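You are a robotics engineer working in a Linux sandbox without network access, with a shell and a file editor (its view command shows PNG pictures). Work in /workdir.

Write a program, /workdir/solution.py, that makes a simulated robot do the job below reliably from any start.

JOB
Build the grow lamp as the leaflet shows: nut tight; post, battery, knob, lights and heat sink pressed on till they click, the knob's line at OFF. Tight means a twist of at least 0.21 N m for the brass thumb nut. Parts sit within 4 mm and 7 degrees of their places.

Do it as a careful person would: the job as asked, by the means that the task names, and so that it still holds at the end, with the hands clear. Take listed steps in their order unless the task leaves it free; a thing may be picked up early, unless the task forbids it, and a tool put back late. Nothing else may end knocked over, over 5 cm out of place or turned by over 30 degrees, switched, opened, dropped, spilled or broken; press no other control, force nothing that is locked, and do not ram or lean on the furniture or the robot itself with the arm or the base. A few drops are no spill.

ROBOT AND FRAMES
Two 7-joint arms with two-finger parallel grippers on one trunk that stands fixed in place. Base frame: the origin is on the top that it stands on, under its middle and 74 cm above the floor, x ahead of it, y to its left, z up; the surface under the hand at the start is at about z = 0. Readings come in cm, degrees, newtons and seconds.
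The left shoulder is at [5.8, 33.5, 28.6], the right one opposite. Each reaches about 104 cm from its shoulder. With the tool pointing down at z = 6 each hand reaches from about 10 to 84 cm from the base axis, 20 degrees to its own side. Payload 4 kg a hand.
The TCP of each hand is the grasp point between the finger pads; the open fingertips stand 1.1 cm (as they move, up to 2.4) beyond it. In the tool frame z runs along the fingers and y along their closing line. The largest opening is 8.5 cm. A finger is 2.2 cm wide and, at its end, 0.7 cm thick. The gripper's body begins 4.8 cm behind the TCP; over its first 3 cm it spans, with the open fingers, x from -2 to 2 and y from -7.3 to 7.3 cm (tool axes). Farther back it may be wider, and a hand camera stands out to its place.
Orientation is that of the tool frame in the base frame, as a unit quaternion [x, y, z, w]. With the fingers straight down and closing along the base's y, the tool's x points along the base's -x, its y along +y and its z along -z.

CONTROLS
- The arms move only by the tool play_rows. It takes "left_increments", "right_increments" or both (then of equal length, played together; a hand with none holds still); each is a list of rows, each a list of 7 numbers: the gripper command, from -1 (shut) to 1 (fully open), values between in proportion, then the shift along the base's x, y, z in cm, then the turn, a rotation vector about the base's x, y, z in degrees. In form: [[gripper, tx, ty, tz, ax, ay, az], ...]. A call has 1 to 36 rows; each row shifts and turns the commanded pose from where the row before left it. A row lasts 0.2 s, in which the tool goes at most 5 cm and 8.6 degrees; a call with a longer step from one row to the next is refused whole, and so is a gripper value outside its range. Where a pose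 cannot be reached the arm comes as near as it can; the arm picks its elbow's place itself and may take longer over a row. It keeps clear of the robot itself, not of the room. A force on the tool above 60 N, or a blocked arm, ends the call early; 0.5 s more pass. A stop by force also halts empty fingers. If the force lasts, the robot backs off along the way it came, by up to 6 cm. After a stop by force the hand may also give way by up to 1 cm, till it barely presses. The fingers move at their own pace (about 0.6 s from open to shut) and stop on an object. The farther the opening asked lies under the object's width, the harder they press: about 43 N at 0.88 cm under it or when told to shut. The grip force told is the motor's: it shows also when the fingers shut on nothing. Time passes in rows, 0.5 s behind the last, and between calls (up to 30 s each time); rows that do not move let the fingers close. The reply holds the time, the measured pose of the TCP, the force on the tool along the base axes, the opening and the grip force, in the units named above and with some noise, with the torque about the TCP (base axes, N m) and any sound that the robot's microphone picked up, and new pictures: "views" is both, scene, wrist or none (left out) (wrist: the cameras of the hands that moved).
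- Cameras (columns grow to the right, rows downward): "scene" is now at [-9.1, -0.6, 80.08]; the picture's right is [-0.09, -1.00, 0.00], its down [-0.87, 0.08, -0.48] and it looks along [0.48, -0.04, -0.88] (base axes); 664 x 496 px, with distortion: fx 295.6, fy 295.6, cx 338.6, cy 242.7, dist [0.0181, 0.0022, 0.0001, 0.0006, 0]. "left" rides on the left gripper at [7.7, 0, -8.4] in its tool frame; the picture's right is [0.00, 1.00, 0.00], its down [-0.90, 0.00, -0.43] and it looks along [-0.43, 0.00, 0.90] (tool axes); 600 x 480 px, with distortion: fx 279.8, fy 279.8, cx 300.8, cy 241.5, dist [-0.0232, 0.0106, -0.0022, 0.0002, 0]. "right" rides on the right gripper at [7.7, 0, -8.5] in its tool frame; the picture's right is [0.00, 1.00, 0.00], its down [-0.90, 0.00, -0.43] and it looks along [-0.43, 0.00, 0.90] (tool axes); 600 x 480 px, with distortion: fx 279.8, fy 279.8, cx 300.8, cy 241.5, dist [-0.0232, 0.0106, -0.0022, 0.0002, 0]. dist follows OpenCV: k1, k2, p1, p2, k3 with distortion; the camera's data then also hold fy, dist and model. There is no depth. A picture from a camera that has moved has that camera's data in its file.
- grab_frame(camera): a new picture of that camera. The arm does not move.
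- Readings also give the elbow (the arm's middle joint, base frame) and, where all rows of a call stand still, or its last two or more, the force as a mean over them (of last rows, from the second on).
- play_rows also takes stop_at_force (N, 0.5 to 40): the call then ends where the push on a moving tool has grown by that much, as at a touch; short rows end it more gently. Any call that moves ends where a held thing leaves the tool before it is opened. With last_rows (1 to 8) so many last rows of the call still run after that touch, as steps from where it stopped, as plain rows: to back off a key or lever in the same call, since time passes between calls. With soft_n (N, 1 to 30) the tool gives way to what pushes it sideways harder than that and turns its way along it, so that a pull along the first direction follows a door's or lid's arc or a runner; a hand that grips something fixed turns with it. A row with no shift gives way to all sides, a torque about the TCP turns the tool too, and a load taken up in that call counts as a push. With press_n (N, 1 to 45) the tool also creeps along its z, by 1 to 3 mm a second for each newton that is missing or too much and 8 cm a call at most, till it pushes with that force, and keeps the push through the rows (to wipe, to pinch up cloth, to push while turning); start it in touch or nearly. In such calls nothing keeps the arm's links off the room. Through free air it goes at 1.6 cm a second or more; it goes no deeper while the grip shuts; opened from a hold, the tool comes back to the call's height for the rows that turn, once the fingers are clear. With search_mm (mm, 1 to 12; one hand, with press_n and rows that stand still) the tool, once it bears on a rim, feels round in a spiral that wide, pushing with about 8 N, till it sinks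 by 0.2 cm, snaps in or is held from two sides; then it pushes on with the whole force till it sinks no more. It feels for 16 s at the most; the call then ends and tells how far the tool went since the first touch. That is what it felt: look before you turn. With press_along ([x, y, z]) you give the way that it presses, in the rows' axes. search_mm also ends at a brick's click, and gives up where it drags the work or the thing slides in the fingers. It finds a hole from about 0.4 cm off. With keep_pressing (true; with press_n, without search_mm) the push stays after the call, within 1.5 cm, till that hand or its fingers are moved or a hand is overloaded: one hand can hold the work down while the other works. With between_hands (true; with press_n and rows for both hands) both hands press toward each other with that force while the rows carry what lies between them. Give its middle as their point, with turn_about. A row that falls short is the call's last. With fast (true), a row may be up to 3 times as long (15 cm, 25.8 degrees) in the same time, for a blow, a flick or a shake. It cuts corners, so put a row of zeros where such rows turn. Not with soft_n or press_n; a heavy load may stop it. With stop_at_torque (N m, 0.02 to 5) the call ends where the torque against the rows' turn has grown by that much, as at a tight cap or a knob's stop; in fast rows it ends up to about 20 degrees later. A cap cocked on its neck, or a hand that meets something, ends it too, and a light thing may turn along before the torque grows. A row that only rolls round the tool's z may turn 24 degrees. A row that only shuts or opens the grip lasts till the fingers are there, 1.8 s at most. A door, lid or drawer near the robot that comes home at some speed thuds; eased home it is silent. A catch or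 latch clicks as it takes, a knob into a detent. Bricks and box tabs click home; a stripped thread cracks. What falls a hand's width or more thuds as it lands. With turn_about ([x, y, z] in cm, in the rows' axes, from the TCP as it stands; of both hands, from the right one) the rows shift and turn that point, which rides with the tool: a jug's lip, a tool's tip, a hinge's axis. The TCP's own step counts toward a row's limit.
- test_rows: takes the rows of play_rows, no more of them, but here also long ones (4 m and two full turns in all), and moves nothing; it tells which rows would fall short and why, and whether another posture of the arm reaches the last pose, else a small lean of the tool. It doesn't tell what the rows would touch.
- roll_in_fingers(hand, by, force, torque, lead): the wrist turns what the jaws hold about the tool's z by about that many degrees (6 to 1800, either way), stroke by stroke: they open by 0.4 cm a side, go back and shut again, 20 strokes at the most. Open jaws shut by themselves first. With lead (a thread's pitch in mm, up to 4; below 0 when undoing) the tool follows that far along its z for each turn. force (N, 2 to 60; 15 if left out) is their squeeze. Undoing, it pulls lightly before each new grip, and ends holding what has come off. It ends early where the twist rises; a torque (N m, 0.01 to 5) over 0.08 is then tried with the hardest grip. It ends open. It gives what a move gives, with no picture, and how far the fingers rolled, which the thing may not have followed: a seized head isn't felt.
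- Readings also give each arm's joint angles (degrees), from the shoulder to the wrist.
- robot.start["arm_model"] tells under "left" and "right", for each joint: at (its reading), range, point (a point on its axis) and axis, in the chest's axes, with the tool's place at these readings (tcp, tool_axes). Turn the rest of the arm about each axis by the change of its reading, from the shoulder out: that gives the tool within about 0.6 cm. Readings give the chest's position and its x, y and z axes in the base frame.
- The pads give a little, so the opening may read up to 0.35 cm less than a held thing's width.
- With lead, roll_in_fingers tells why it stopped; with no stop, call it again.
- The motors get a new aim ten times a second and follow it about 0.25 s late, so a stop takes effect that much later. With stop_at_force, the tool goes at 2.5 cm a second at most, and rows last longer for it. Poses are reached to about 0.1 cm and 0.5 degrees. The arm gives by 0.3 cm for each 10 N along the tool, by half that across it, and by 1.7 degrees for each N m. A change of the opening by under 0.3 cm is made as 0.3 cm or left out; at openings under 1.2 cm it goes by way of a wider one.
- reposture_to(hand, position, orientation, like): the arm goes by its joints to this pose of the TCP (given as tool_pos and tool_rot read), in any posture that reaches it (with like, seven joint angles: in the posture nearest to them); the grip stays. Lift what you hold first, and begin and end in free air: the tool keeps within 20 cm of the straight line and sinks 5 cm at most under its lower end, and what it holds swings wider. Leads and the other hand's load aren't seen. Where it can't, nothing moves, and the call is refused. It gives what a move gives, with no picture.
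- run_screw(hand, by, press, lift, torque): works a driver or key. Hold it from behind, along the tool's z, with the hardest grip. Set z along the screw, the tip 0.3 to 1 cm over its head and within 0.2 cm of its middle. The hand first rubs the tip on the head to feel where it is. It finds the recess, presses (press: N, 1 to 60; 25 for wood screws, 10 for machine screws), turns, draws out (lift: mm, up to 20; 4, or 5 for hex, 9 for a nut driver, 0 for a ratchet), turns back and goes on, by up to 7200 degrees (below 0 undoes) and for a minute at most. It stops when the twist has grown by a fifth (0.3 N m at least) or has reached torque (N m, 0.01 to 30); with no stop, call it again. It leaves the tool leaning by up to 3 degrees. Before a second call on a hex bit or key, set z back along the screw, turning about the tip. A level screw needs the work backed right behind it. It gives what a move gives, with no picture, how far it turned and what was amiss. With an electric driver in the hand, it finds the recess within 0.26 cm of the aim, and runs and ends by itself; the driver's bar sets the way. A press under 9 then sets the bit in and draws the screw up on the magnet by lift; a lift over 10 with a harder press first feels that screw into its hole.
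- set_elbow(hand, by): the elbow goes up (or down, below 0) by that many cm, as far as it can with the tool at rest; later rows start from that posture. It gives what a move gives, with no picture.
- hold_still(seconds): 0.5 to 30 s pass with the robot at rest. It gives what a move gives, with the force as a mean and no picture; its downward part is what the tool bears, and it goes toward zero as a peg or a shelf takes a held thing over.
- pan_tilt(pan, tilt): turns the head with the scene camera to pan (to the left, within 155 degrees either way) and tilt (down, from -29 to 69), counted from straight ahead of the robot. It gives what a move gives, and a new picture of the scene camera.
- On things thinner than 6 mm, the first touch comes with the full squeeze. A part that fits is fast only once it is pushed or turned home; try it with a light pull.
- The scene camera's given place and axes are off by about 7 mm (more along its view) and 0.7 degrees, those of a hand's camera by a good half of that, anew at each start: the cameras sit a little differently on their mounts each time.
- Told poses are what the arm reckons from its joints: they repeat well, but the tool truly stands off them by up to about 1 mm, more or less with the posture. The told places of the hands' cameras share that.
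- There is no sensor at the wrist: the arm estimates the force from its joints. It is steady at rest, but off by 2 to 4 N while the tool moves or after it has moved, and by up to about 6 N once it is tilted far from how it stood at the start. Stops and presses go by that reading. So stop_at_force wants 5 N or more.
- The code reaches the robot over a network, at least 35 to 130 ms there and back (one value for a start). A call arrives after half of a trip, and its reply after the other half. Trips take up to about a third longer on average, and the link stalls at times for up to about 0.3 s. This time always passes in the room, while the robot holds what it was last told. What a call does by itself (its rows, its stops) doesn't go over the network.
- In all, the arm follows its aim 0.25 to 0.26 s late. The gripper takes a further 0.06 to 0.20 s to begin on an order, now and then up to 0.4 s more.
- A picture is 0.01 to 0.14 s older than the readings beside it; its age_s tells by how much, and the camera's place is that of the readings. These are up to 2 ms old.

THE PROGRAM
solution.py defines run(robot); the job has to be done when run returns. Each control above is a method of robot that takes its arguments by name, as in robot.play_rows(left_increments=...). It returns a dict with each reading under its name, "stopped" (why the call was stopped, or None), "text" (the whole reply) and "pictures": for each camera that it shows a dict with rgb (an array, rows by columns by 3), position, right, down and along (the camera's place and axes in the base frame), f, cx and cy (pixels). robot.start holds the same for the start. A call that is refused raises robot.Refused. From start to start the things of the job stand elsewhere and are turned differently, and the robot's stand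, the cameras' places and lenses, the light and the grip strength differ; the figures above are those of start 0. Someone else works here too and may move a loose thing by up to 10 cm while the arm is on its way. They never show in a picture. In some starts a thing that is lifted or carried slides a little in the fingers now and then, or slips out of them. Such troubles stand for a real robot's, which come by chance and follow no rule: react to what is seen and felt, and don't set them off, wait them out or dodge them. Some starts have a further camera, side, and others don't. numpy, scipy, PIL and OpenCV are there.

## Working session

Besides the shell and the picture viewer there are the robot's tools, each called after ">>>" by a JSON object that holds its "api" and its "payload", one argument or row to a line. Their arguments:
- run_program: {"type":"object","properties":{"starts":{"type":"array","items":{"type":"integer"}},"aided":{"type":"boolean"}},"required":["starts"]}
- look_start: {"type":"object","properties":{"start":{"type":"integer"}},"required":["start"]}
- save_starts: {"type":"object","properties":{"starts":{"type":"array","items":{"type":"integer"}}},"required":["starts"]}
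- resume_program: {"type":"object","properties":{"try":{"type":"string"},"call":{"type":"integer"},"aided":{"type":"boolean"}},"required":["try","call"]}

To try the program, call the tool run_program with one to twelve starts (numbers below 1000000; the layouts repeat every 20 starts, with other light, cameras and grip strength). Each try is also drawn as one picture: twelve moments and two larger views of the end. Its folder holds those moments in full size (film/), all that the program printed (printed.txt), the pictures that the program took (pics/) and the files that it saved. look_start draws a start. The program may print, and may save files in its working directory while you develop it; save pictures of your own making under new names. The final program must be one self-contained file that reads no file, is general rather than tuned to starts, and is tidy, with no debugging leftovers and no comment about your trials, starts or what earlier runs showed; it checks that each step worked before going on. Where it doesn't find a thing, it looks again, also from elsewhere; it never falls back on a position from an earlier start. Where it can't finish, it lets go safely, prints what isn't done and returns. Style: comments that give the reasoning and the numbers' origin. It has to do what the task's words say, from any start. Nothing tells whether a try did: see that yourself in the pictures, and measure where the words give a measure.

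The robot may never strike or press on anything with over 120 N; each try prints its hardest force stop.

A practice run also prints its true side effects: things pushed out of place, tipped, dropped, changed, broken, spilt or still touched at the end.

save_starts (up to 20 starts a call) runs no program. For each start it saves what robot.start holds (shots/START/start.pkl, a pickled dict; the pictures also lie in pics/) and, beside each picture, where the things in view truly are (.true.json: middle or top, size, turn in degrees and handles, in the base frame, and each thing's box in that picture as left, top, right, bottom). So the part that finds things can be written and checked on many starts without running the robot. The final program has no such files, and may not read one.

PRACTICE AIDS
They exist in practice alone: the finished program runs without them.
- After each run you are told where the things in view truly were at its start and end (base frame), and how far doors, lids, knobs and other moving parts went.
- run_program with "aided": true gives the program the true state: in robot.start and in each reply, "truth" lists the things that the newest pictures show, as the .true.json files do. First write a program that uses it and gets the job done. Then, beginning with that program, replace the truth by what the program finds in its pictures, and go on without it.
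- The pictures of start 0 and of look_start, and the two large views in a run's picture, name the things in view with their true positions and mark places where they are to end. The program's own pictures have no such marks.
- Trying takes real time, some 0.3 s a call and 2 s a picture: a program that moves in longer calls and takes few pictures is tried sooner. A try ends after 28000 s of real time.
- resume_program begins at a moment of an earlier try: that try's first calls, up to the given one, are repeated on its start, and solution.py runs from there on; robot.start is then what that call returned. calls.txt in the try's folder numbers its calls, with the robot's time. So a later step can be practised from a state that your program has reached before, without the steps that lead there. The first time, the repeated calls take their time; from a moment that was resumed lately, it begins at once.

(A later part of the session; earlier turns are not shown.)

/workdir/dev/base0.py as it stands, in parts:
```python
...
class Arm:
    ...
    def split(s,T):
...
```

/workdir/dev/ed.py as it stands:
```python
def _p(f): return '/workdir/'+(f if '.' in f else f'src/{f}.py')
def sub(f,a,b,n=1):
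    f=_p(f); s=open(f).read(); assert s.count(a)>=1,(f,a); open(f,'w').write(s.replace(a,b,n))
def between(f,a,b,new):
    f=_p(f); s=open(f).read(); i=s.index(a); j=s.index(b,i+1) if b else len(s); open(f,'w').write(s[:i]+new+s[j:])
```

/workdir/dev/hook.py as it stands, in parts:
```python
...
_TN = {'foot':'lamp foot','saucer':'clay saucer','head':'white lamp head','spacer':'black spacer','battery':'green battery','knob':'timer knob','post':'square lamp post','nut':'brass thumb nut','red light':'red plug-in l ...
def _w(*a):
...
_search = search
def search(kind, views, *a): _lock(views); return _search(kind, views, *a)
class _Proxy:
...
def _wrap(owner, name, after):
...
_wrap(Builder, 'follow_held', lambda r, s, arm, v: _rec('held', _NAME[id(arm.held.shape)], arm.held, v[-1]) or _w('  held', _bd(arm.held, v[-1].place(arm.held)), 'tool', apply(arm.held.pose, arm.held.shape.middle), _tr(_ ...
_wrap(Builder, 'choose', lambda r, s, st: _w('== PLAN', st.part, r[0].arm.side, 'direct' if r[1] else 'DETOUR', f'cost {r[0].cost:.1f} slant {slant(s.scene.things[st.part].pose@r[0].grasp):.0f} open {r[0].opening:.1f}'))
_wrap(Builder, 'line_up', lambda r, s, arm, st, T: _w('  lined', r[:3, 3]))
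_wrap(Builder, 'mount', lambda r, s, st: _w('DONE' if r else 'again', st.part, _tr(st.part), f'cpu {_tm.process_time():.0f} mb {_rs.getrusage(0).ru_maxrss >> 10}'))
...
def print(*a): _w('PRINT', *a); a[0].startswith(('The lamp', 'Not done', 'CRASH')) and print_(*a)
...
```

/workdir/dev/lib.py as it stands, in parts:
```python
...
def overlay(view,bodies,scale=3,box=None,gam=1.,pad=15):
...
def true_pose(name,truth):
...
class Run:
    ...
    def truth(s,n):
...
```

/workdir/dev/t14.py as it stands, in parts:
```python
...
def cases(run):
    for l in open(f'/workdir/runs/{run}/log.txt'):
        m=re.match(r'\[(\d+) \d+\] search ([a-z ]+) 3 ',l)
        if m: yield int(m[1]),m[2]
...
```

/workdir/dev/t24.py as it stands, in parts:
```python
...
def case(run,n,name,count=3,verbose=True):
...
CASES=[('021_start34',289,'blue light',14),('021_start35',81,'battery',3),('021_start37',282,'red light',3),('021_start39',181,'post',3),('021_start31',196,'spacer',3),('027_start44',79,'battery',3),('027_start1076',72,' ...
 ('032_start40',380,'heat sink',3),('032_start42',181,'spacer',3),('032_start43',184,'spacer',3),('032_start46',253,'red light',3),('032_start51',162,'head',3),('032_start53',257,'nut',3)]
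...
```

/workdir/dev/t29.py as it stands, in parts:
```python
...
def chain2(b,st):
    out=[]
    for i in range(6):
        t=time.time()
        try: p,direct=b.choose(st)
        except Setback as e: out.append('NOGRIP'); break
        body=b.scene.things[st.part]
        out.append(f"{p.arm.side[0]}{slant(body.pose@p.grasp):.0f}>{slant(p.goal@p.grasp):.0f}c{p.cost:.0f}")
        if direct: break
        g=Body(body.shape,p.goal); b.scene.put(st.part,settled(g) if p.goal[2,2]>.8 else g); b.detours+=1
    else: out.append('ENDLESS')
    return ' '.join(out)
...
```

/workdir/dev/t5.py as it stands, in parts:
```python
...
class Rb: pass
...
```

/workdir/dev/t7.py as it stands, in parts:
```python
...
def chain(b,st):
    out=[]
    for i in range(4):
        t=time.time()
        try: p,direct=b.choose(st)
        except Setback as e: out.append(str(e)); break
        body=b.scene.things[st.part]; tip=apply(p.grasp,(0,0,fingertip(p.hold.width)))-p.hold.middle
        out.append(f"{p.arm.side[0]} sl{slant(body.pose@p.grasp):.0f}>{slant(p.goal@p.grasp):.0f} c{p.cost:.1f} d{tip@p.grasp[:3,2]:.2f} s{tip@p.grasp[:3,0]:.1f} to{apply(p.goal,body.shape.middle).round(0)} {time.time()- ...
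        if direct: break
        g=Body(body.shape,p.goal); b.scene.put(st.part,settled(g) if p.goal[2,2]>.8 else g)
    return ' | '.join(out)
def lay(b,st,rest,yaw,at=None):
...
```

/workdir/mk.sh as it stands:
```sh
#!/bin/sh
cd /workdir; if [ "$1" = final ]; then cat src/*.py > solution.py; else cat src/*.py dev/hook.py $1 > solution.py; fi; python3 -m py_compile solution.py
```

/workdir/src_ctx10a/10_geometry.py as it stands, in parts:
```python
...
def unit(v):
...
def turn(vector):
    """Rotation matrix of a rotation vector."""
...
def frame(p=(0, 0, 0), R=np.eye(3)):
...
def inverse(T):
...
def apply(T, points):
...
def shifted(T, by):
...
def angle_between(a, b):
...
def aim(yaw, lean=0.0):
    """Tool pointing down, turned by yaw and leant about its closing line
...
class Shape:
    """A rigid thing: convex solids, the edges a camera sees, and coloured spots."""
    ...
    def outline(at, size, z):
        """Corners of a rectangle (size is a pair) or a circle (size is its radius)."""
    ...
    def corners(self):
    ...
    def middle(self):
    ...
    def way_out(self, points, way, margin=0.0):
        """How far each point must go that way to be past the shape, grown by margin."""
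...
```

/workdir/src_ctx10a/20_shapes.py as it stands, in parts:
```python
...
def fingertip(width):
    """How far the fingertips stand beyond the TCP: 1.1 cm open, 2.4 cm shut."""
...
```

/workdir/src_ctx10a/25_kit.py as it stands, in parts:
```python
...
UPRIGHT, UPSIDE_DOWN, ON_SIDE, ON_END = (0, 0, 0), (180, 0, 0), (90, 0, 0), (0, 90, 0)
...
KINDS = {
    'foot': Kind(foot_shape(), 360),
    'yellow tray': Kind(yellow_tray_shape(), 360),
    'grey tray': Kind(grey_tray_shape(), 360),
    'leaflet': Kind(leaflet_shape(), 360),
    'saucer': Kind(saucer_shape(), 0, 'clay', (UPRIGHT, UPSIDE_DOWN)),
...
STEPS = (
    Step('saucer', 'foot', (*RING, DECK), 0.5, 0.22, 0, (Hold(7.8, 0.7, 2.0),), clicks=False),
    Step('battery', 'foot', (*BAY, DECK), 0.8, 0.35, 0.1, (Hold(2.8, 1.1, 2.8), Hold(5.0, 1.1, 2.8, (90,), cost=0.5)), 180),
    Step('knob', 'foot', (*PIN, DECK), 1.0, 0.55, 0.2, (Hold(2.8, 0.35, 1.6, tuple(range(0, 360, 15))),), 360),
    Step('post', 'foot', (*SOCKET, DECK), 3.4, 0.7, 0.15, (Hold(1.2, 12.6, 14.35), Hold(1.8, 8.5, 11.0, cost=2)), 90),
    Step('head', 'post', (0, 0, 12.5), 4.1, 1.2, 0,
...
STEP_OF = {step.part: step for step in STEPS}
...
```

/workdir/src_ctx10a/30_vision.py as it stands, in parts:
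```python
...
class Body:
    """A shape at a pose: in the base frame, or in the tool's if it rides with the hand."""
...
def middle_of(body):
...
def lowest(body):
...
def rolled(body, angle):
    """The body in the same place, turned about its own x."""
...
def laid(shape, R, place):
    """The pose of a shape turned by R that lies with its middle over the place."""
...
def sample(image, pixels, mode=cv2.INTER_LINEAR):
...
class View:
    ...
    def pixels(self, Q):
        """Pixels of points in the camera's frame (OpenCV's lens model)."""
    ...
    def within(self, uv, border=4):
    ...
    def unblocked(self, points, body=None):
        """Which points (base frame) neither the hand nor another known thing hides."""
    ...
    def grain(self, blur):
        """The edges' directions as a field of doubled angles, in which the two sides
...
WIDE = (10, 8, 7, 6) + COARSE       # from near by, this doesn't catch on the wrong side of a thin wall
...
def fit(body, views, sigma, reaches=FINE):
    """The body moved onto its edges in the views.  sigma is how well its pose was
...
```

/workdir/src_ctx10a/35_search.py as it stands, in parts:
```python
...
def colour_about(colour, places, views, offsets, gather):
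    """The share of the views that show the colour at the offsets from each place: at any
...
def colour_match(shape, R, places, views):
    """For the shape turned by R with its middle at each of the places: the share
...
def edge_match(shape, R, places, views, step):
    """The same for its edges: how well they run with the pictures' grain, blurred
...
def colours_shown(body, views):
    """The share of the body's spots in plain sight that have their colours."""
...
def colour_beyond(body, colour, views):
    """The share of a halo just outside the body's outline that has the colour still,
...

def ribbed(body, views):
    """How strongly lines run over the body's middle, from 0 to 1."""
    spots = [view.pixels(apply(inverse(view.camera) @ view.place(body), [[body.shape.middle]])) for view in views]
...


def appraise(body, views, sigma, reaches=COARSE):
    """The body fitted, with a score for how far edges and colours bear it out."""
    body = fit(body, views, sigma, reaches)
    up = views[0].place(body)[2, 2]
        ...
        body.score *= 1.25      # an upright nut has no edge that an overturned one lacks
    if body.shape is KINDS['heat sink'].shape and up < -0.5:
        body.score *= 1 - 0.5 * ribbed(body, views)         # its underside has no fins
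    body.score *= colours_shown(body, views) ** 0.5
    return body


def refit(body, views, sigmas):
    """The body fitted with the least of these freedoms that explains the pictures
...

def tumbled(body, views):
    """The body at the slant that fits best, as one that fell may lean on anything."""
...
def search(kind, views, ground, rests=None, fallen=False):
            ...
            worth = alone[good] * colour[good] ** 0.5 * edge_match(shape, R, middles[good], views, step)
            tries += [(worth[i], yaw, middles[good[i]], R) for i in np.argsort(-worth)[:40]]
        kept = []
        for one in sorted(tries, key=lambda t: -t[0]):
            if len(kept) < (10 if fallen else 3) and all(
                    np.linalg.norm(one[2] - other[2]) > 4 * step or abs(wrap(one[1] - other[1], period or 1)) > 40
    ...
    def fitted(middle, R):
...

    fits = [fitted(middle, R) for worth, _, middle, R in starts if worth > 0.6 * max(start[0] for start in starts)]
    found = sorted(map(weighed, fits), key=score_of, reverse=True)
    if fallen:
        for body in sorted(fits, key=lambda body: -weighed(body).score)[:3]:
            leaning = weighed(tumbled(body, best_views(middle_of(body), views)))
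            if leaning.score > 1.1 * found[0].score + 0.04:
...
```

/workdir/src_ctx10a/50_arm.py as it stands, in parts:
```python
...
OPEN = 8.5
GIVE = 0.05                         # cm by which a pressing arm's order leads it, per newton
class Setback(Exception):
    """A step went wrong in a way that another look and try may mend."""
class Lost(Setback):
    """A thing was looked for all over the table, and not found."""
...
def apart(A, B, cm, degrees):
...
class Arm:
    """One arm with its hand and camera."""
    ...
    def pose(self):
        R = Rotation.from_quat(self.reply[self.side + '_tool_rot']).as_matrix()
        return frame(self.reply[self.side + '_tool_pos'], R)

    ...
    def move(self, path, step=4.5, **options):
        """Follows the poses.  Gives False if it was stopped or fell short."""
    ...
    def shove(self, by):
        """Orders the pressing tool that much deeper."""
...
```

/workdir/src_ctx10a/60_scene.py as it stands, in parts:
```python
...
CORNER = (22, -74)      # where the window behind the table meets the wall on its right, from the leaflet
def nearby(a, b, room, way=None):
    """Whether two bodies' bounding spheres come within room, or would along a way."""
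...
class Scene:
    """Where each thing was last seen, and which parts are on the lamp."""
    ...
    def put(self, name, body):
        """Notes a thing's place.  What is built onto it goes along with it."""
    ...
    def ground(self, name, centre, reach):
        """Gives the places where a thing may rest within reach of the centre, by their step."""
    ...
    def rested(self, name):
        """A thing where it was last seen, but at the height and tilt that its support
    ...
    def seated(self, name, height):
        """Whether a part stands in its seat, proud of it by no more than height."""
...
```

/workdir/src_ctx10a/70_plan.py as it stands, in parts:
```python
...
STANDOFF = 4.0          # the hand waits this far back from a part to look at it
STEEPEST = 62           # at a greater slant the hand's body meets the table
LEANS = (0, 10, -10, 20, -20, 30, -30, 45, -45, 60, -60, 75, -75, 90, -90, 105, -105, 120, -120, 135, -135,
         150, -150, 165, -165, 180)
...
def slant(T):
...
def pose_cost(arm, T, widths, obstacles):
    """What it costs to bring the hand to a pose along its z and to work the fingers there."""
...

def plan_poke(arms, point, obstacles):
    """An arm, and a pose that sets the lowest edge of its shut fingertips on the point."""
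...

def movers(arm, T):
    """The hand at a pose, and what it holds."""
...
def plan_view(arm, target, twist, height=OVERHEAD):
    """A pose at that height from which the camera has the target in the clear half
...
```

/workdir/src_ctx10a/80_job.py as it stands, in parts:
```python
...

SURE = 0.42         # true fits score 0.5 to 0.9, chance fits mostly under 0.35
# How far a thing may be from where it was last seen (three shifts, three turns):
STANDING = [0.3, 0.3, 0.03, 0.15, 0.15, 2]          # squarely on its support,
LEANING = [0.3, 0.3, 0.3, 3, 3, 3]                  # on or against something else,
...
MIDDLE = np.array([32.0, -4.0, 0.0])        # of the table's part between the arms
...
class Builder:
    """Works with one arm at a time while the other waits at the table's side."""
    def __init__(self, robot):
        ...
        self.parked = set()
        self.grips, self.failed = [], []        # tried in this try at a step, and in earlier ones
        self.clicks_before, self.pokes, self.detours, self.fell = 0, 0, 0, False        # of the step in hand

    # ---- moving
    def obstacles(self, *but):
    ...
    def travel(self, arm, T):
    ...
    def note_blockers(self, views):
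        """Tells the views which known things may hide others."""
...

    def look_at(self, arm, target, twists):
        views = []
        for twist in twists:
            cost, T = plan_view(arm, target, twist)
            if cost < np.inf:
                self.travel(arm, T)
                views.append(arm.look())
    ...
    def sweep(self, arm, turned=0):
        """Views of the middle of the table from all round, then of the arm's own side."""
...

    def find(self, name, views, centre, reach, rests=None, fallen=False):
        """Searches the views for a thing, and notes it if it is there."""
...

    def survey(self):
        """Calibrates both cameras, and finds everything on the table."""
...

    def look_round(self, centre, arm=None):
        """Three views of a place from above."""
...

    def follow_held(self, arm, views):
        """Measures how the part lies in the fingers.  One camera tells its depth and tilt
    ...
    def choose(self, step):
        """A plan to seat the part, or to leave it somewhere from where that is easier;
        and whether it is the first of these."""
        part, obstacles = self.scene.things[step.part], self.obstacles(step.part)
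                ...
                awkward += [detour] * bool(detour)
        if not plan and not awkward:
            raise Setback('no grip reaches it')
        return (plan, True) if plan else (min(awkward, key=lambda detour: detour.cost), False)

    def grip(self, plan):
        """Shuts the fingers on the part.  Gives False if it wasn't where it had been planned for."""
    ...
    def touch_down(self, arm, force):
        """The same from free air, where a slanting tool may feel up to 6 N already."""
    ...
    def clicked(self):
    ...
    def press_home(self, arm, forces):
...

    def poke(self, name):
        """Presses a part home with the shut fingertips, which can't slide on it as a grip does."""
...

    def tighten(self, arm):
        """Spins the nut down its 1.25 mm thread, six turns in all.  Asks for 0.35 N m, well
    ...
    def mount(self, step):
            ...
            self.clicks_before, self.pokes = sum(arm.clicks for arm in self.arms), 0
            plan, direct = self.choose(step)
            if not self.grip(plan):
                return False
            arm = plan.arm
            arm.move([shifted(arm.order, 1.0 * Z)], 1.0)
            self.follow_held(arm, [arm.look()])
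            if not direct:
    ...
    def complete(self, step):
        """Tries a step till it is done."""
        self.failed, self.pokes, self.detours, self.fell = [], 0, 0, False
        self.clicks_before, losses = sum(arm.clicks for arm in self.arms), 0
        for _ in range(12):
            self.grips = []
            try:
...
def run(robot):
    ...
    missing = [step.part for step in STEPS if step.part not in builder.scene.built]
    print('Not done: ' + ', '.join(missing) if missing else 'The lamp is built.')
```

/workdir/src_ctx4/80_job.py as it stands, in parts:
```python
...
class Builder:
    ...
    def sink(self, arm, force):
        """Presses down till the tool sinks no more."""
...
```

```bash
cd /workdir/dev; cat > e1.py <<'E'
from ed import *
between('35_search','def ribbed(','def appraise(','''def ribbed(sink, views):
    """How clearly fins run along the heat sink's upper face: 1 if they do, 0 on its plain underside."""
    P = np.array([(x, y, 2.0 * (sink.pose[2, 2] > 0)) for x in (-4, -2, 0, 2, 4) for y in (-1, 0, 1)])
    runs = []
    for view in views:
        T = inverse(view.camera) @ sink.pose
        uv = view.pixels(apply(T, P))
        du, dv = unit(view.pixels(apply(T, P + 0.3 * X)) - uv).T
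        run = (sample(view.grain(3), uv[None])[0] * np.c_[du * du - dv * dv, 2 * du * dv]).sum(1)
        runs += list(run[view.within(uv) & view.unblocked(apply(sink.pose, P), sink)])
    return np.clip(np.median(runs) / 0.5, 0, 1) if runs else 0.5


''')
sub('35_search','''    if body.shape is KINDS['heat sink'].shape and up < -0.5:
        body.score *= 1 - 0.5 * ribbed(body, views)         # its underside has no fins
''','''    if body.shape is KINDS['heat sink'].shape and abs(up) > 0.7 and not body.in_hand:
        body.score *= 1 - 0.35 * abs(ribbed(body, views) - (up > 0))
''')
between('35_search','def tumbled(','def search(','''def tumbled(kind, body, views):
    """The body in the same place, but turned as fits best: one that fell may lean on
    anything, and the outline of a small round one is much the same any way up."""
    best, place = body, np.r_[middle_of(body)[:2], lowest(body)]
    for tilt in (0, 20, 40) if kind.period else range(0, 181, 30):
        for yaw in np.linspace(0, 360, min(round(18 * math.sin(math.radians(tilt))) + 1, 9), endpoint=False):
            R = turn(tilt * turn(yaw * Z) @ X) @ body.pose[:3, :3]
            other = appraise(Body(body.shape, laid(body.shape, R, place)), views, [0.5, 0.5, 0.5, 5, 5, 5], WIDE[2:])
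            if lowest(other) > -0.5:
                best = max(best, other, key=score_of)
    return best


''')
sub('35_search','tumbled(body, best_views','tumbled(kind, body, best_views')
sub('80_job','''    def look_at(self, arm, target, twists):
        views = []
        for twist in twists:
            cost, T = plan_view(arm, target, twist)
            if cost < np.inf:
''','''    def look_at(self, arm, target, twists, heights=()):
        """A view of the target for each twist: from the first of the heights that leaves the
        hand room, or else from overhead."""
        views = []
        for twist in twists:
            low = [option for option in (plan_view(arm, target, twist, height) for height in heights)
                   if pose_cost(arm, option[1], (OPEN,), self.obstacles()) < 2]
            cost, T = low[0] if low else plan_view(arm, target, twist)
            if cost < np.inf:
''')
between('80_job','    def find(self, name','    def survey(','''    def guesses(self, name, views, centre, reach, rests=None, fallen=False):
        """Where the views suggest that a thing is, within reach of the centre, best first."""
        self.note_blockers(views)
        return search(KINDS[name], views, self.scene.ground(name, centre, reach), rests, fallen)

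    def accept(self, name, guesses):
        """Notes the best of the guesses, if it is good enough."""
        best = max(guesses, key=score_of, default=None)
        if best and best.score > SURE:
            self.scene.put(name, best)
            self.scene.put(name, self.scene.rested(name))
            return True
        return False

    def find(self, name, views, *where):
        return self.accept(name, self.guesses(name, views, *where))

''')
between('80_job','    def look_round(','    def follow_held(','''    def look_round(self, centre, arm=None, heights=()):
        """Three views of a place from above."""
        arm = arm or min(self.arms, key=lambda arm: plan_view(arm, centre, 0)[0] + 0.5 * (arm in self.parked))
        return self.look_at(arm, centre, (-90, 0, 90) if arm.twist(arm.order) < 0 else (90, 0, -90), heights)

    def track_down(self, name, views, centre, reach):
        """Finds a thing that may have fallen.  From overhead a small part is some 25 pixels
        wide, so its likeliest places are looked at again from half as far."""
        guesses = self.guesses(name, views, centre, reach, fallen=name in STEP_OF)
        if KINDS[name].shape.radius > 4:
            return self.accept(name, guesses)
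        places, near = [], []
        for guess in guesses:
            place = middle_of(guess)
            if guess.score > 0.3 and len(places) < 3 and all(np.linalg.norm(place - other) > 3 for other in places):
                places.append(place)
                self.scene.put(name, guess)
                near += self.guesses(name, self.look_round(place, heights=(9, 13)), place, 3, fallen=True)[:1]
                if near and near[-1].score > CLEAR:
                    break
        return self.accept(name, near)

    def locate(self, name, arm=None):
        """Finds a thing that isn't where it was: near by first, then all over the table."""
        last = self.scene.things.get(name)
        if last:
            centre = middle_of(last)
            if name in STEP_OF and self.scene.seated(name, 2) and self.follow(name, self.look_round(centre, arm)):
                return
            if self.track_down(name, self.look_round(centre * [1, 1, 0], arm), centre, 22):
                return
        for turned in (10, -20):
            views = [view for arm in ([arm] if arm else self.arms) for view in self.sweep(arm, turned)]
            if self.track_down(name, views, MIDDLE, 65):
                return
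        raise Lost(f'the {name} is nowhere to be seen')

    def follow(self, name, views):
        """Fits a thing anew from where it was.  Gives whether it is there still."""
        self.note_blockers(views)
        last, fixed = self.scene.rested(name), name == 'foot' or name in self.scene.built
        body = refit(last, views, (STANDING,) if fixed else (STANDING, LEANING))
        if name == 'nut':
            body = max(body, appraise(rolled(last, 180), views, STANDING), key=score_of)
        if self.fell and not fixed and body.score < CLEAR:
            other = tumbled(KINDS[name], body, views)
            body = other if other.score > max(CLEAR, 1.15 * body.score + 0.04) else body
        if body.score > SURE:
            self.scene.put(name, body)
        return body.score > SURE

''')
sub('80_job','''SURE = 0.42         # true fits score 0.5 to 0.9, chance fits mostly under 0.35
''','''SURE = 0.42         # true fits score 0.5 to 0.9, chance fits mostly under 0.35,
CLEAR = 0.65        # and fits of the right thing in a wrong pose up to 0.6
''')
between('70_plan','def plan_poke(','def movers(','''def plan_poke(arms, point, obstacles, ways=(0 * X,)):
    """An arm, and a pose that sets the lowest edge of its shut fingertips on the point,
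    with room to go each of the ways from there."""
    best = (np.inf, None, None)
    for lean in LEANS[:9]:
        for (rank, arm), yaw in itertools.product(enumerate(arms), range(0, 360, 20)):
            R = aim(yaw, lean)
            T = frame(point - fingertip(0) * R[:, 2] - np.sign(R[2, 0].round(3)) * -0.9 * R[:, 0], R)
            cost = rank + abs(arm.twist(T) - arm.twist(arm.order)) / 300
            for way in ways:
                cost += pose_cost(arm, shifted(T, way), (0,), obstacles) / len(ways) if cost < best[0] else np.inf
            best = min(best, (cost, arm, T), key=lambda option: option[0])
        if best[0] < 2 + abs(lean) / 20:
            break
    return best[1:]


def plan_drag(arms, part, obstacles, tried):
    """An arm, a pose that sets its shut fingertips on top of a part, and the way by which they
    may best draw it into the open, unlike the ways that were tried."""
    top = middle_of(part) + part.shape.way_out(part.shape.middle[None], part.pose[2, :3]) * Z
    about = np.vstack([apply(other.pose, other.shape.skin) for other in obstacles if nearby(part, other, 8)])
    about = about[(about[:, 2] > lowest(part) + 0.3) & (np.linalg.norm(about - top, axis=1) < part.shape.radius + 8)]

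    def hindrance(way):
        gaps = [part.shape.gaps(apply(inverse(part.pose), about - share * way)).min(0) for share in (0.25, 0.5, 0.75, 1)]
        again = sum(angle_between(way, other) < 40 for other in tried)
        return (1 + np.exp(-np.array(gaps)).sum()) * 3 ** again + abs(top[0] + way[0] - 32) / 5

    for way in sorted(Shape.outline(O, DRAG, 0)[::2 if DRAG <= 2 else 6], key=hindrance)[:6]:
        arm, T = plan_poke(arms, top + 0.1 * way, obstacles, (0 * way, way / 2, way))
        if arm:
            return arm, T, way
    raise Setback('no finger reaches it')


''')
sub('70_plan',"Shape.outline(O, DRAG, 0)[::2 if DRAG <= 2 else 6]","(turn(yaw * Z) @ (DRAG * X) for yaw in range(0, 360, 30))")
sub('70_plan','''STEEPEST = 62 ''','''DRAG = 4.0              # a part drawn this far from its neighbour has room for a finger
STEEPEST = 62 ''')
between('80_job','    def poke(','    def tighten(','''    def lay_finger(self, arm, T, force):
        """Brings the shut fingertips down on what lies at T."""
        arm.opening = 0
        self.travel(arm, shifted(T, 2.5 * Z))
        arm.move([shifted(T, 0.4 * Z)], 1.0, stop_at_force=force + 2)
        self.touch_down(arm, force)

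    def poke(self, name):
        """Presses a part home with the shut fingertips, which can't slide on it as a grip does."""
        body = self.scene.things[name]
        top = apply(body.pose, (0, 0, body.shape.corners[:, 2].max()))
        arm, T = plan_poke(sorted(self.arms, key=lambda arm: arm in self.parked), top + 0.2 * Z, self.obstacles(name))
        self.pokes += 1
        if arm is None:
            raise Setback('no finger reaches it')
        self.lay_finger(arm, T, 10)
        self.press_home(arm, (22, 32, 40, 45))
        for _ in range(2):      # the force is read up to 4 N high, and a tight fit takes 45: add 5 N at a time
            if not self.clicked():
                arm.shove(5 * GIVE)
        arm.move([arm.pose, shifted(arm.pose, STANDOFF * Z)], 3.0)

    def drag(self, name):
        """Draws a part that no grip reaches into the open, under a light push of the fingertips."""
        arm, T, way = plan_drag(sorted(self.arms, key=lambda arm: arm in self.parked),
                                self.scene.things[name], self.obstacles(name), self.drags)
        self.drags.append(way)
        self.lay_finger(arm, T, 6)
        arm.move([shifted(arm.order, way)], 0.4, stop_at_force=15)
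        arm.move([arm.pose, shifted(arm.pose, STANDOFF * Z)], 3.0)
        arm.opening, self.fell = OPEN, True
        self.locate(name)

''')
sub('80_job','''        if not plan and not awkward:
            raise Setback('no grip reaches it')
        return (plan, True) if plan else (min(awkward, key=lambda detour: detour.cost), False)
''','''        return (plan, True) if plan else (min(awkward, key=lambda detour: detour.cost, default=None), False)
''')
sub('80_job','''        """A plan to seat the part, or to leave it somewhere from where that is easier;
        and whether it is the first of these."""''','''        """A plan to seat the part, or to leave it somewhere from where that is easier, or None
        if no grip reaches it; and whether it is the first of these."""''')
sub('80_job','''            plan, direct = self.choose(step)
            if not self.grip(plan):
                return False
''','''            plan, direct = self.choose(step)
            if plan is None:
                self.drag(name)
            if plan is None or not self.grip(plan):
                return False
''')
sub('80_job',"self.failed, self.pokes, self.detours, self.fell = [], 0, 0, False","self.failed, self.drags, self.pokes, self.detours, self.fell = [], [], 0, 0, False")
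sub('80_job',"""        self.grips, self.failed = [], []        # tried in this try at a step, and in earlier ones
""","""        self.grips, self.failed = [], []        # tried in this try at a step, and in earlier ones
        self.drags = []                         # the ways that the part has been drawn
""")
sub('80_job',"for _ in range(12):\n            self.grips","for _ in range(16):\n            self.grips")
sub('dev/hook.py',"""_w('== PLAN', st.part, r[0].arm.side,""","""_w('== NOGRIP', st.part) if r[0] is None else _w('== PLAN', st.part, r[0].arm.side,""")
sub('dev/hook.py',"""_wrap(Builder, 'line_up',""","""_wrap(None, 'plan_drag', lambda r, *a: _w('== DRAG', r[0].side, r[1][:3, 3], f'slant {slant(r[1]):.0f}', r[2]))
_wrap(Builder, 'line_up',""")
sub('dev/t7.py',"""        except Setback as e: out.append(str(e)); break
""","""        except Setback as e: out.append(str(e)); break
        if p is None:
            try: arm,T,way=plan_drag(b.arms,b.scene.things[st.part],b.obstacles(st.part),[])
            except Setback as e: out.append(str(e)); break
            out.append(f'DRAG {arm.side[0]}{slant(T):.0f} {way.round(0)[:2]} {time.time()-t:.0f}s'); body=b.scene.things[st.part]; b.scene.put(st.part,Body(body.shape,shifted(body.pose,way))); continue
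""")
sub('dev/t29.py',"""        except Setback as e: out.append('NOGRIP'); break
""","""        except Setback as e: out.append('NOGRIP'); break
        if p is None:
            try: arm,T,way=plan_drag(b.arms,b.scene.things[st.part],b.obstacles(st.part),[])
            except Setback as e: out.append('NOFINGER'); break
            out.append(f'DRAG{slant(T):.0f}'); body=b.scene.things[st.part]; b.scene.put(st.part,Body(body.shape,shifted(body.pose,way))); continue
""")
E
python3 e1.py; python3 -c "
from lib import *
print({n:round(k.shape.radius,1) for n,k in KINDS.items()})"; (timeout 560 python3 t24.py s 8 9 10 > /tmp/a.txt 2>&1 &); timeout 560 python3 t24.py s 11 12 13 | cut -c1-250; sleep 5; cut -c1-250 /tmp/a.txt
```

```text
{'foot': np.float64(13.5), 'yellow tray': np.float64(18.9), 'grey tray': np.float64(18.8), 'leaflet': np.float64(25.8), 'saucer': np.float64(4.0), 'battery': np.float64(3.2), 'knob': np.float64(1.7), 'post': np.float64(8.4), 'head': np.float64(9.2), 'spacer': np.float64(1.2), 'nut': np.float64(1.7), 'red light': np.float64(1.7), 'blue light': np.float64(1.7), 'white light': np.float64(1.7), 'heat sink': np.float64(6.7)}
032_start46 red light T [25.6, -29.4, 1.6] 60 | [ 25.6 -29.5   1.5] t59 s0.65 ; [ 25.5 -29.5   1.3] t0 s0.44 ; [ 25.3 -30.    1.6] t59 s0.38
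    DRAG l0 [-3.  2.] 64s | l sl1>60 c7.6 d0.33 s-0.0 to[ 38. -37.   2.] 15s | r sl0>0 c0.9 d0.53 s0.0 to[28. -6. 16.] 0s
032_start51 head T [28.4, -23.7, 2.9] 45 | [ 28.4 -23.7   2.8] t46 s0.82 ; [ 28.5 -23.7   2.1] t1 s0.44 ; [ 28.4 -23.7   2.1] t179 s0.36
    DRAG r0 [0. 4.] 15s | DRAG r0 [3. 2.] 14s | DRAG r0 [4. 0.] 14s | DRAG r0 [3. 2.] 21s
032_start53 nut T [37.8, -9.2, 2.3] 34 | [38.  -9.1  1.9] t0 s0.65 ; [38.  -9.1  1.9] t180 s0.55 ; [44.4 12.   1.6] t90 s0.31
    DRAG r45 [-4.  0.] 55s | DRAG r30 [0. 4.] 60s | r sl30>30 c8.1 d-0.02 s0.6 to[23. 17.  1.] 16s | r sl0>0 c0.8 d0.50 s0.0 to[ 38. -12.  18.] 0s
032_start40 heat sink T [19.6, -26.9, 2.1] 13 | [ 19.5 -27.    2.1] t15 s0.71 ; [ 19.  -26.9   1.8] t0 s0.47 ; [ 20.1 -26.7   2.6] t90 s0.43
    DRAG l10 [-0. -4.] 6s | DRAG l10 [-0. -4.] 6s | DRAG l10 [0. 4.] 4s | DRAG l10 [-0. -4.] 5s
032_start42 spacer T [42.0, -4.5, 1.1] 90 | [40.1 -5.7  2.4] t90 s0.34 ; [40.1 -5.7  2.4] t90 s0.33 ; [42.4 -9.2  2.3] t90 s0.33
    l sl30>30 c4.5 d0.38 s-0.3 to[41.  2.  1.] 2s | r sl0>0 c1.4 d0.33 s0.0 to[ 39. -15.  16.] 1s
032_start43 spacer T [25.5, 13.2, 0.4] 0 | [25.6 13.2  0.3] t0 s0.40 ; [35.8  0.4  2.3] t90 s0.36 ; [35.4  0.5  2.3] t90 s0.35
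    r sl0>0 c2.1 d0.33 s0.0 to[36. -9. 16.] 1s
```

```bash
cd /workdir/dev; python3 t32.py "032_start42:181:spacer" "032_start43:184:spacer" "032_start53:257:nut"; cat > t34.py <<'E'
from t24 import *
run,n,name,_=CASES[9]
b,st,views=case(run,n,name,3,verbose=False); t=Run(run).truth(n)[NAMES[name]]; print(t)
sh=KINDS[name].shape; c=np.array(t['centre'])
for yaw in range(0,180,30):
    R=turn(yaw*Z)@turn(ON_SIDE); B=Body(sh,frame(c-R@sh.middle,R)); f=appraise(B,views,[.4,.4,.1,3,3,8])
    print(yaw,colour_match(sh,R,c[None],views),edge_match(sh,R,c[None],views,.35),(middle_of(f),f.pose[:3,2],round(f.score,2)),round(colours_shown(f,views),2),round(colour_beyond(f,'dark',views),2))
P=b.scene.ground(name,c,.7)(.35); print(len(P),P[:,2].min(),P[:,2].max())
star=0.85*np.vstack([0*X,np.eye(3),-np.eye(3)]); print(colour_about('dark',P+.4*Z,views,star,np.max).round(2))
E
python3 t34.py
```

```text
{'name': 'black spacer', 'centre': [42.0, -4.5, 1.1], 'size': [2.2, 2.2, 0.8], 'yaw': -126.0, 'tilt': 90, 'foot_top_z': [-0.2, 2.4]}
0 [0.78] [-0.07] (array([41.94, -4.43,  1.03]), array([ 0.56, -0.83, -0.02]), np.float64(0.52)) 1.0 0.53
30 [0.9] [0.16] (array([42.01, -4.52,  1.  ]), array([ 0.79, -0.62,  0.  ]), np.float64(0.82)) 1.0 0.55
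60 [0.9] [0.33] (array([42.01, -4.52,  1.  ]), array([ 0.81, -0.59,  0.  ]), np.float64(0.83)) 1.0 0.55
90 [0.87] [0.14] (array([42.01, -4.53,  1.01]), array([ 0.83, -0.56, -0.  ]), np.float64(0.83)) 1.0 0.56
120 [0.74] [-0.09] (array([42.38, -4.65,  1.1 ]), array([0.98, 0.18, 0.03]), np.float64(0.44)) 0.98 0.54
150 [0.74] [-0.31] (array([42.1 , -3.95,  1.07]), array([0.47, 0.88, 0.05]), np.float64(0.25)) 0.74 0.42
11 0.0 0.0
[0.94 0.94 0.94 0.94 0.94 0.94 0.94 0.94 0.94 0.94 0.94]
```

View /workdir/view/a.png

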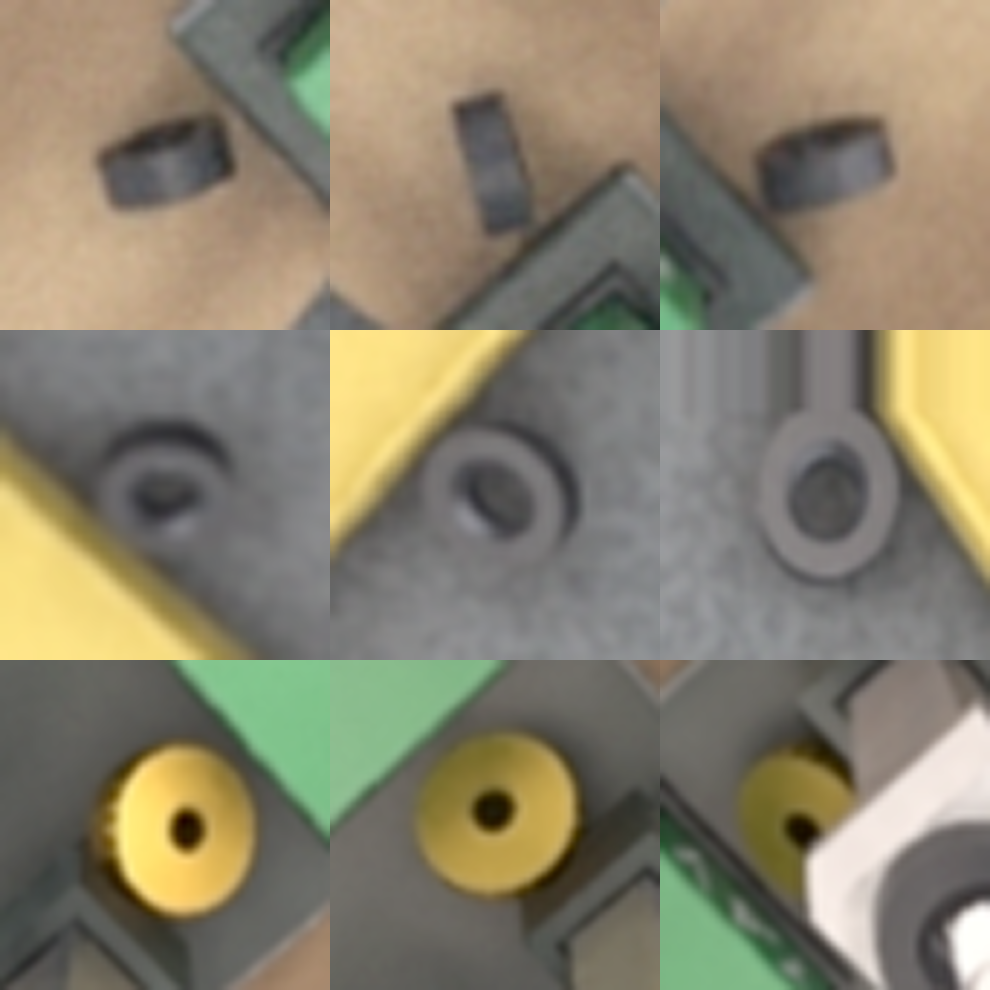

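```bash
cd /workdir/dev; cat > t34.py <<'E'
from t24 import *
run,n,name,_=CASES[9]
b,st,views=case(run,n,name,3,verbose=False); t=Run(run).truth(n)[NAMES[name]]
kind=KINDS[name]; shape=kind.shape; c=np.array(t['centre']); step=.35
places=b.scene.ground(name,c+[3,2,0],22)(step); print(len(places))
star, halo = 0.85 * np.vstack([0 * X, np.eye(3), -np.eye(3)]), Shape.outline(O, shape.radius + 0.9, 0)[::3]
share = colour_about(kind.colour, places + shape.middle[2] * Z, views, star, np.max)
places = places[share > max(0.35, 0.7 * share.max(initial=0))]; print(len(places))
alone = 1 - 0.8 * colour_about(kind.colour, places + shape.middle[2] * Z, views, halo, np.mean)
W=np.zeros(len(places))
for yaw in np.linspace(0,360,16,endpoint=False):
    R = turn(yaw * Z) @ turn(ON_SIDE); middles = places - ((shape.corners - shape.middle) @ R[2]).min() * Z
    colour = colour_match(shape, R, middles, views); W=np.maximum(W,alone*colour**.5*edge_match(shape,R,middles,views,step))
kept=[]
for i in np.argsort(-W)[:3000]:
    if all(np.linalg.norm(places[i]-places[j])>1.4 for j in kept): kept.append(i)
for r,i in enumerate(kept[:60]):
    if r<8 or np.linalg.norm(places[i,:2]-c[:2])<1: print(r,places[i],W[i].round(2),alone[i].round(2))
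print([v.pixels(apply(inverse(v.camera),c)) for v in views]); print(b.scene.things['leaflet'].pose[:3,3])
E
python3 t34.py
```

```text
7987
4059
0 [39.1  -5.95  1.2 ] 0.25 0.66
1 [42.6  -8.75  1.2 ] 0.25 0.64
2 [40.5  -5.95  1.2 ] 0.23 0.6
3 [39.8  -5.25  0.  ] 0.21 0.58
4 [42.95 -7.35  1.2 ] 0.21 0.6
5 [ 42.6 -10.5   0. ] 0.21 0.6
6 [42.6 -4.9  0. ] 0.2 0.62
7 [37.7 -5.6  1.2] 0.2 0.57
[array([280.53, 191.59]), array([296.12, 168.03]), array([320.62, 185.13])]
[51.35 -7.83  0.  ]
```

```bash
cd /workdir/dev; python3 - <<'E'
from ed import *
sub('35_search',"(10 if fallen else 3)","(30 if fallen else 3)")
sub('35_search',"np.argsort(-worth)[:40]]","np.argsort(-worth)[:100]]")
E
cat > t36.py <<'E'
"""far search over all logged drops: rank of the true place, score, tilt"""
from t7 import *
D=pickle.load(open('/tmp/drops.pkl','rb'))
def scene_at(run,n,name):
    R=Run(run); tr=R.truth(n); rb=Rb(); rb.start=R.L[0][2]; b=Builder.__new__(Builder); b.arms=[Arm(rb,s) for s in ('right','left')]; b.scene=sc=Scene(); b.failed=[]; b.parked=set(); b.detours=0
    for k in NAMES:
        if NAMES[k] in tr and k!=name: sc.things[k]=Body(KINDS[k].shape,true_pose(k,tr))
    for kn in (sc,*b.arms): kn.corner=sc.things['leaflet'].pose[:2,3]+CORNER
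    for st in STEPS:
        if st.part==name: break
        sc.built.append(st.part)
    return R,b,st,tr[NAMES[name]]
if __name__=='__main__':
  for i in range(int(sys.argv[1]),len(D),int(sys.argv[2])) if sys.argv[1]!='s' else map(int,sys.argv[2:]):
    run,n,name=D[i]; t0=time.time(); R,b,st,t=scene_at(run,n,name); c=np.array(t['centre'])
    if c[2]<0: continue
    views=[R.view(k) for k in sorted(k for k in R.files if k<=n)[-3:]]
    F=b.guesses(name,views,c+[3,2,0],22,fallen=True); places=[]; hit=None; other=0
    for f in F:
        m=middle_of(f)
        if all(np.linalg.norm(m-p)>3 for p in places):
            places.append(m)
            if np.linalg.norm(m-c)<1.5: hit=hit or (len(places),f)
            else: other=max(other,f.score)
    if hit:
        f=hit[1]; tl=angle_between(f.pose[:3,2],Z); dt=min(abs(tl-t['tilt']),abs(180-tl-t['tilt']) if name=='spacer' else 999)
        ok=hit[0]==1 and dt<8 and np.linalg.norm(middle_of(f)-c)<.5 and f.score>.55
        print(i,'ok' if ok else 'BAD',name,f"r{hit[0]} s{f.score:.2f}/{other:.2f} t{tl:.0f}/{t['tilt']} d{np.linalg.norm(middle_of(f)-c):.1f} {time.time()-t0:.0f}s",flush=True)
        pickle.dump(f.pose,open(f'/tmp/drop_{i}.pkl','wb'))
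    else: print(i,'MISS',run,n,name,c,t['tilt'],f'{other:.2f}',flush=True)
E
(OMP_NUM_THREADS=1 python3 t36.py 0 2 > /tmp/a.txt 2>&1 &); OMP_NUM_THREADS=1 timeout 570 python3 t36.py 1 2 > /tmp/b.txt 2>&1; sleep 8; cat /tmp/a.txt /tmp/b.txt | sort -n | grep -v " ok "; cat /tmp/a.txt /tmp/b.txt | grep -c " ok "; tail -qn1 /tmp/a.txt /tmp/b.txt
```

```text
9 BAD white light r1 s0.60/0.00 t0/90 d0.4 11s
12 BAD heat sink r1 s0.45/0.37 t0/4 d0.7 13s
34 BAD red light r1 s0.54/0.00 t180/180 d0.0 4s
48 BAD heat sink r1 s0.48/0.00 t180/180 d0.2 7s
51 BAD spacer r1 s0.51/0.33 t90/90 d0.1 10s
52 BAD spacer r2 s0.40/0.52 t0/0 d0.1 10s
59 BAD spacer r1 s0.48/0.00 t0/0 d0.0 3s
57
64 ok white light r1 s0.58/0.00 t63/60 d0.1 14s
65 ok knob r1 s0.64/0.00 t90/90 d0.2 13s
```

```bash
cd /workdir/dev; cat > t37.py <<'E'
from t36 import *
ims=[]
for i in map(int,sys.argv[1:]):
    run,n,name=D[i]; R,b,st,t=scene_at(run,n,name); c=np.array(t['centre']); views=[R.view(k) for k in sorted(k for k in R.files if k<=n)[-3:]]; b.note_blockers(views)
    B=Body(KINDS[name].shape,pickle.load(open(f'/tmp/drop_{i}.pkl','rb'))); f=fit(B,views,[.1]*3+[1]*3)
    print(i,run,n,t,'edges %.2f colours %.2f beyond %.2f'%(f.score,colours_shown(f,views),colour_beyond(f,KINDS[name].colour,views)), ribbed(f,views) if 'sink' in name else '')
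    if 'light' in name:
        for yaw in range(0,360,30):
            g=appraise(Body(B.shape,laid(B.shape,turn(yaw*Z)@turn(ON_SIDE),np.r_[c[:2],.4])),views,[.4,.4,.1,3,3,8]); print(f'{yaw}:{g.score:.2f}/{colours_shown(g,views):.2f}/t{angle_between(g.pose[:3,2],Z):.0f}',end=' ')
        print()
    for v in views:
        Q=apply(inverse(v.camera),c); uv=v.pixels(Q); h=(B.shape.radius+1.5)*v.lens['f']/Q[2]; uv=np.clip(uv,h,[600-h,480-h]); ims.append(cv2.resize(overlay(v,[B],330,box=np.r_[uv-h,uv+h].astype(int),gam=.7),(330,330)))
cv2.imwrite('/workdir/view/a.png',np.vstack([np.hstack(ims[i:i+3]) for i in range(0,len(ims),3)]))
E
python3 t37.py 9 12 48
```

```text
9 020_start23 305 {'name': 'white plug-in light', 'centre': [24.4, -36.4, 1.7], 'size': [2.6, 2.6, 2.2], 'yaw': -42.0, 'tilt': 90, 'foot_top_z': [0.2, 3.2]} edges 0.65 colours 0.94 beyond 0.03 
0:0.40/0.84/t90 30:0.37/0.81/t94 60:0.40/0.82/t92 90:0.40/0.74/t93 120:0.28/0.65/t97 150:0.26/0.65/t97 180:0.30/0.76/t88 210:0.43/0.82/t89 240:0.36/0.78/t89 270:0.43/0.86/t90 300:0.76/0.87/t90 330:0.76/0.86/t90 
12 020_start26 322 {'name': 'black heat sink', 'centre': [31.7, -13.8, 2.8], 'size': [12.3, 4.7, 2.4], 'yaw': -30.0, 'tilt': 4, 'foot_top_z': [1.2, 4.4]} edges 0.59 colours 1.00 beyond 0.39 1.0
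48 032_start41 340 {'name': 'black heat sink', 'centre': [38.7, -14.6, 1.2], 'size': [12.3, 4.7, 2.4], 'yaw': -13.0, 'tilt': 180, 'foot_top_z': [0.0, 2.4]} edges 0.64 colours 0.98 beyond 0.24 0.10911471260509173
```

View /workdir/view/a.png

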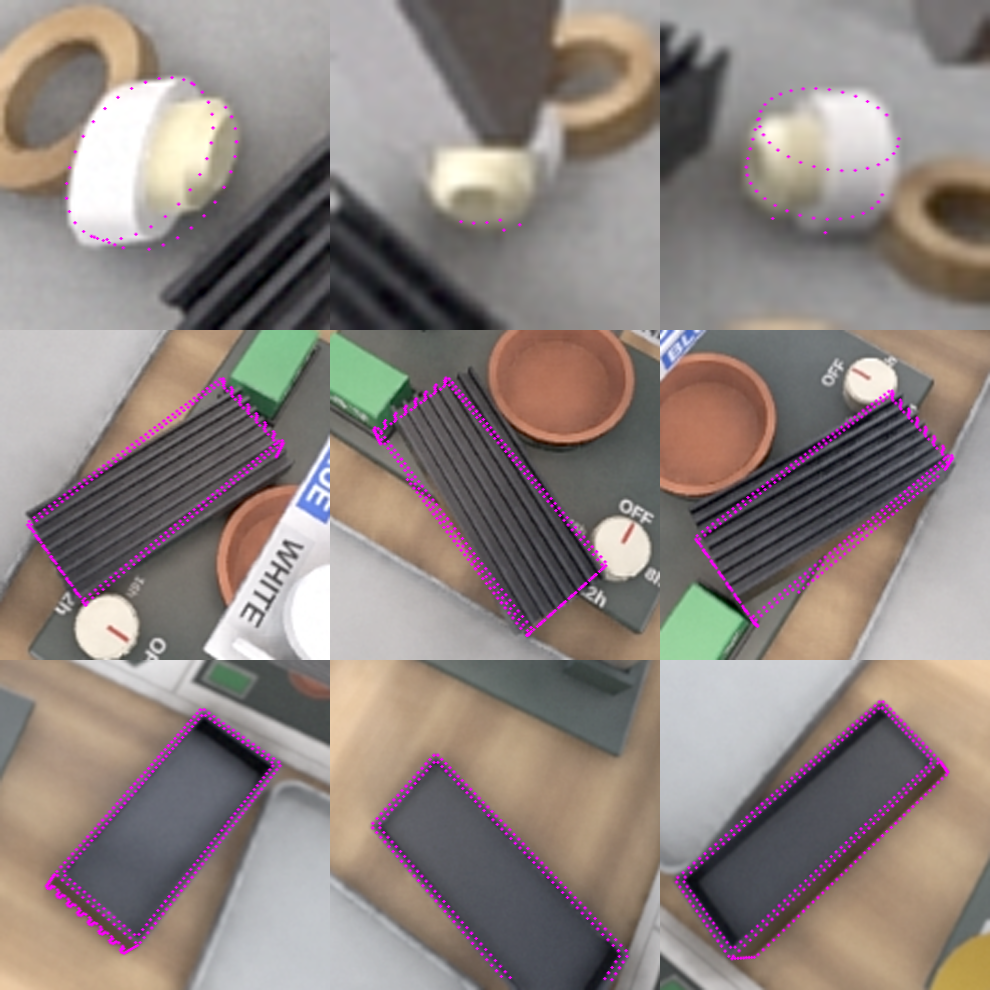

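```bash
cd /workdir/dev; python3 - <<'E'
from ed import *
sub('35_search',"""    fits = [fitted(middle, R) for worth, _, middle, R in starts if worth > 0.6 * max(start[0] for start in starts)]
""","""    least = (0.3 if fallen else 0.6) * max((start[0] for start in starts), default=0)
    fits = [fitted(middle, R) for worth, _, middle, R in starts if worth > least]
""")
between('80_job','    def track_down(','    def locate(','''    def track_down(self, name, views, centre, reach):
        """Finds a thing that may have fallen.  From overhead a small part is some 25 pixels wide,
        so the likeliest places are looked at again: from half as far, unless the post is astray."""
        if name not in STEP_OF:
            return self.find(name, views, centre, reach)
        places, near = [], []
        for guess in self.guesses(name, views, centre, reach, fallen=True):
            place = middle_of(guess)
            if guess.score > 0.3 and len(places) < 3 and all(np.linalg.norm(place - other) > 3 for other in places):
                places.append(place)
                self.scene.put(name, guess)
                views = self.look_round(place, heights=() if name == 'post' else (9, 13))
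                near += self.guesses(name, views, place, 3, fallen=True)[:1]
                if near and near[-1].score > CLEAR:
                    break
        return self.accept(name, near)

''')
E
cat > resume.py <<'E'

# ==== resume (development only): rebuilds the builder at a logged moment and completes one step
import glob as _gl, re as _re
def _true_pose(name, t):
    R = turn(t['yaw'] * Z); p = np.r_[t['centre'][:2], t['foot_top_z'][0]]
    if name == 'head': p = p - 7.425 * R[:, 0]
    if name == 'leaflet': p = p - 9.65 * R[:, 1]
    return frame(p, R)
def _run(robot):
    now = robot.start; best = None
    for run, n, name in _pk.load(open('/workdir/dev/resume.pkl', 'rb')):
        L = _pk.load(open(f'/workdir/runs/{run}/log.pkl', 'rb'))
        d = sum(np.linalg.norm(np.subtract(L[n][2][s + '_tool_pos'], now[s + '_tool_pos'])) for s in ('left', 'right'))
        if best is None or d < best[0]: best = (d, run, n, name, L)
    d, run, n, name, L = best; _w('RESUME', run, n, name, d)
    robot.start = L[0][2]; b = Builder(robot); REC = _pk.load(open(f'/workdir/runs/{run}/rec.pkl', 'rb')); txt = open(f'/workdir/runs/{run}/log.txt').read()
    for m, k, r in L[:n + 1]:
        for t in r.get('truth') or []: _ST['truth'][t['name']] = t; _ST['stamp'][t['name']] = -1
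    for k, tn in _TN.items(): b.scene.things[k] = Body(KINDS[k].shape, _true_pose(k, _ST['truth'][tn]))
    for kn in (b.scene, *b.arms): kn.corner = b.scene.things['leaflet'].pose[:2, 3] + CORNER
    for a in b.arms:
        r = [r for r in REC if r['side'] == a.side][-1]; a.correction, a.told_mount, a.mounts_read = r['corr'], r['mount'], 20
        a.gains = np.float32(_re.search(r'gains %s \[(.*?)\]' % a.side, txt)[1].split()); a.reply = now; a.order = a.pose
        if not apart(a.pose, a.rest, 2, 10): b.parked.add(a)
    for st in STEPS:
        if st.part == name: break
        b.scene.built.append(st.part)
    recover = b.recover
    def first(step): b.recover = recover; b.fell = True; b.locate(name)
    b.recover = first
    try: b.complete(st); print('The lamp: step done')
    except Setback as e: print('Not done', e)
E
python3 -c "
from t24 import *
pickle.dump([c[:3] for c in CASES[8:]]+[('032_start45',312,'white light'),('032_start41',375,'heat sink')],open('resume.pkl','wb'))"; cd ..; ./mk.sh dev/resume.py
```

```text
(no output)
```

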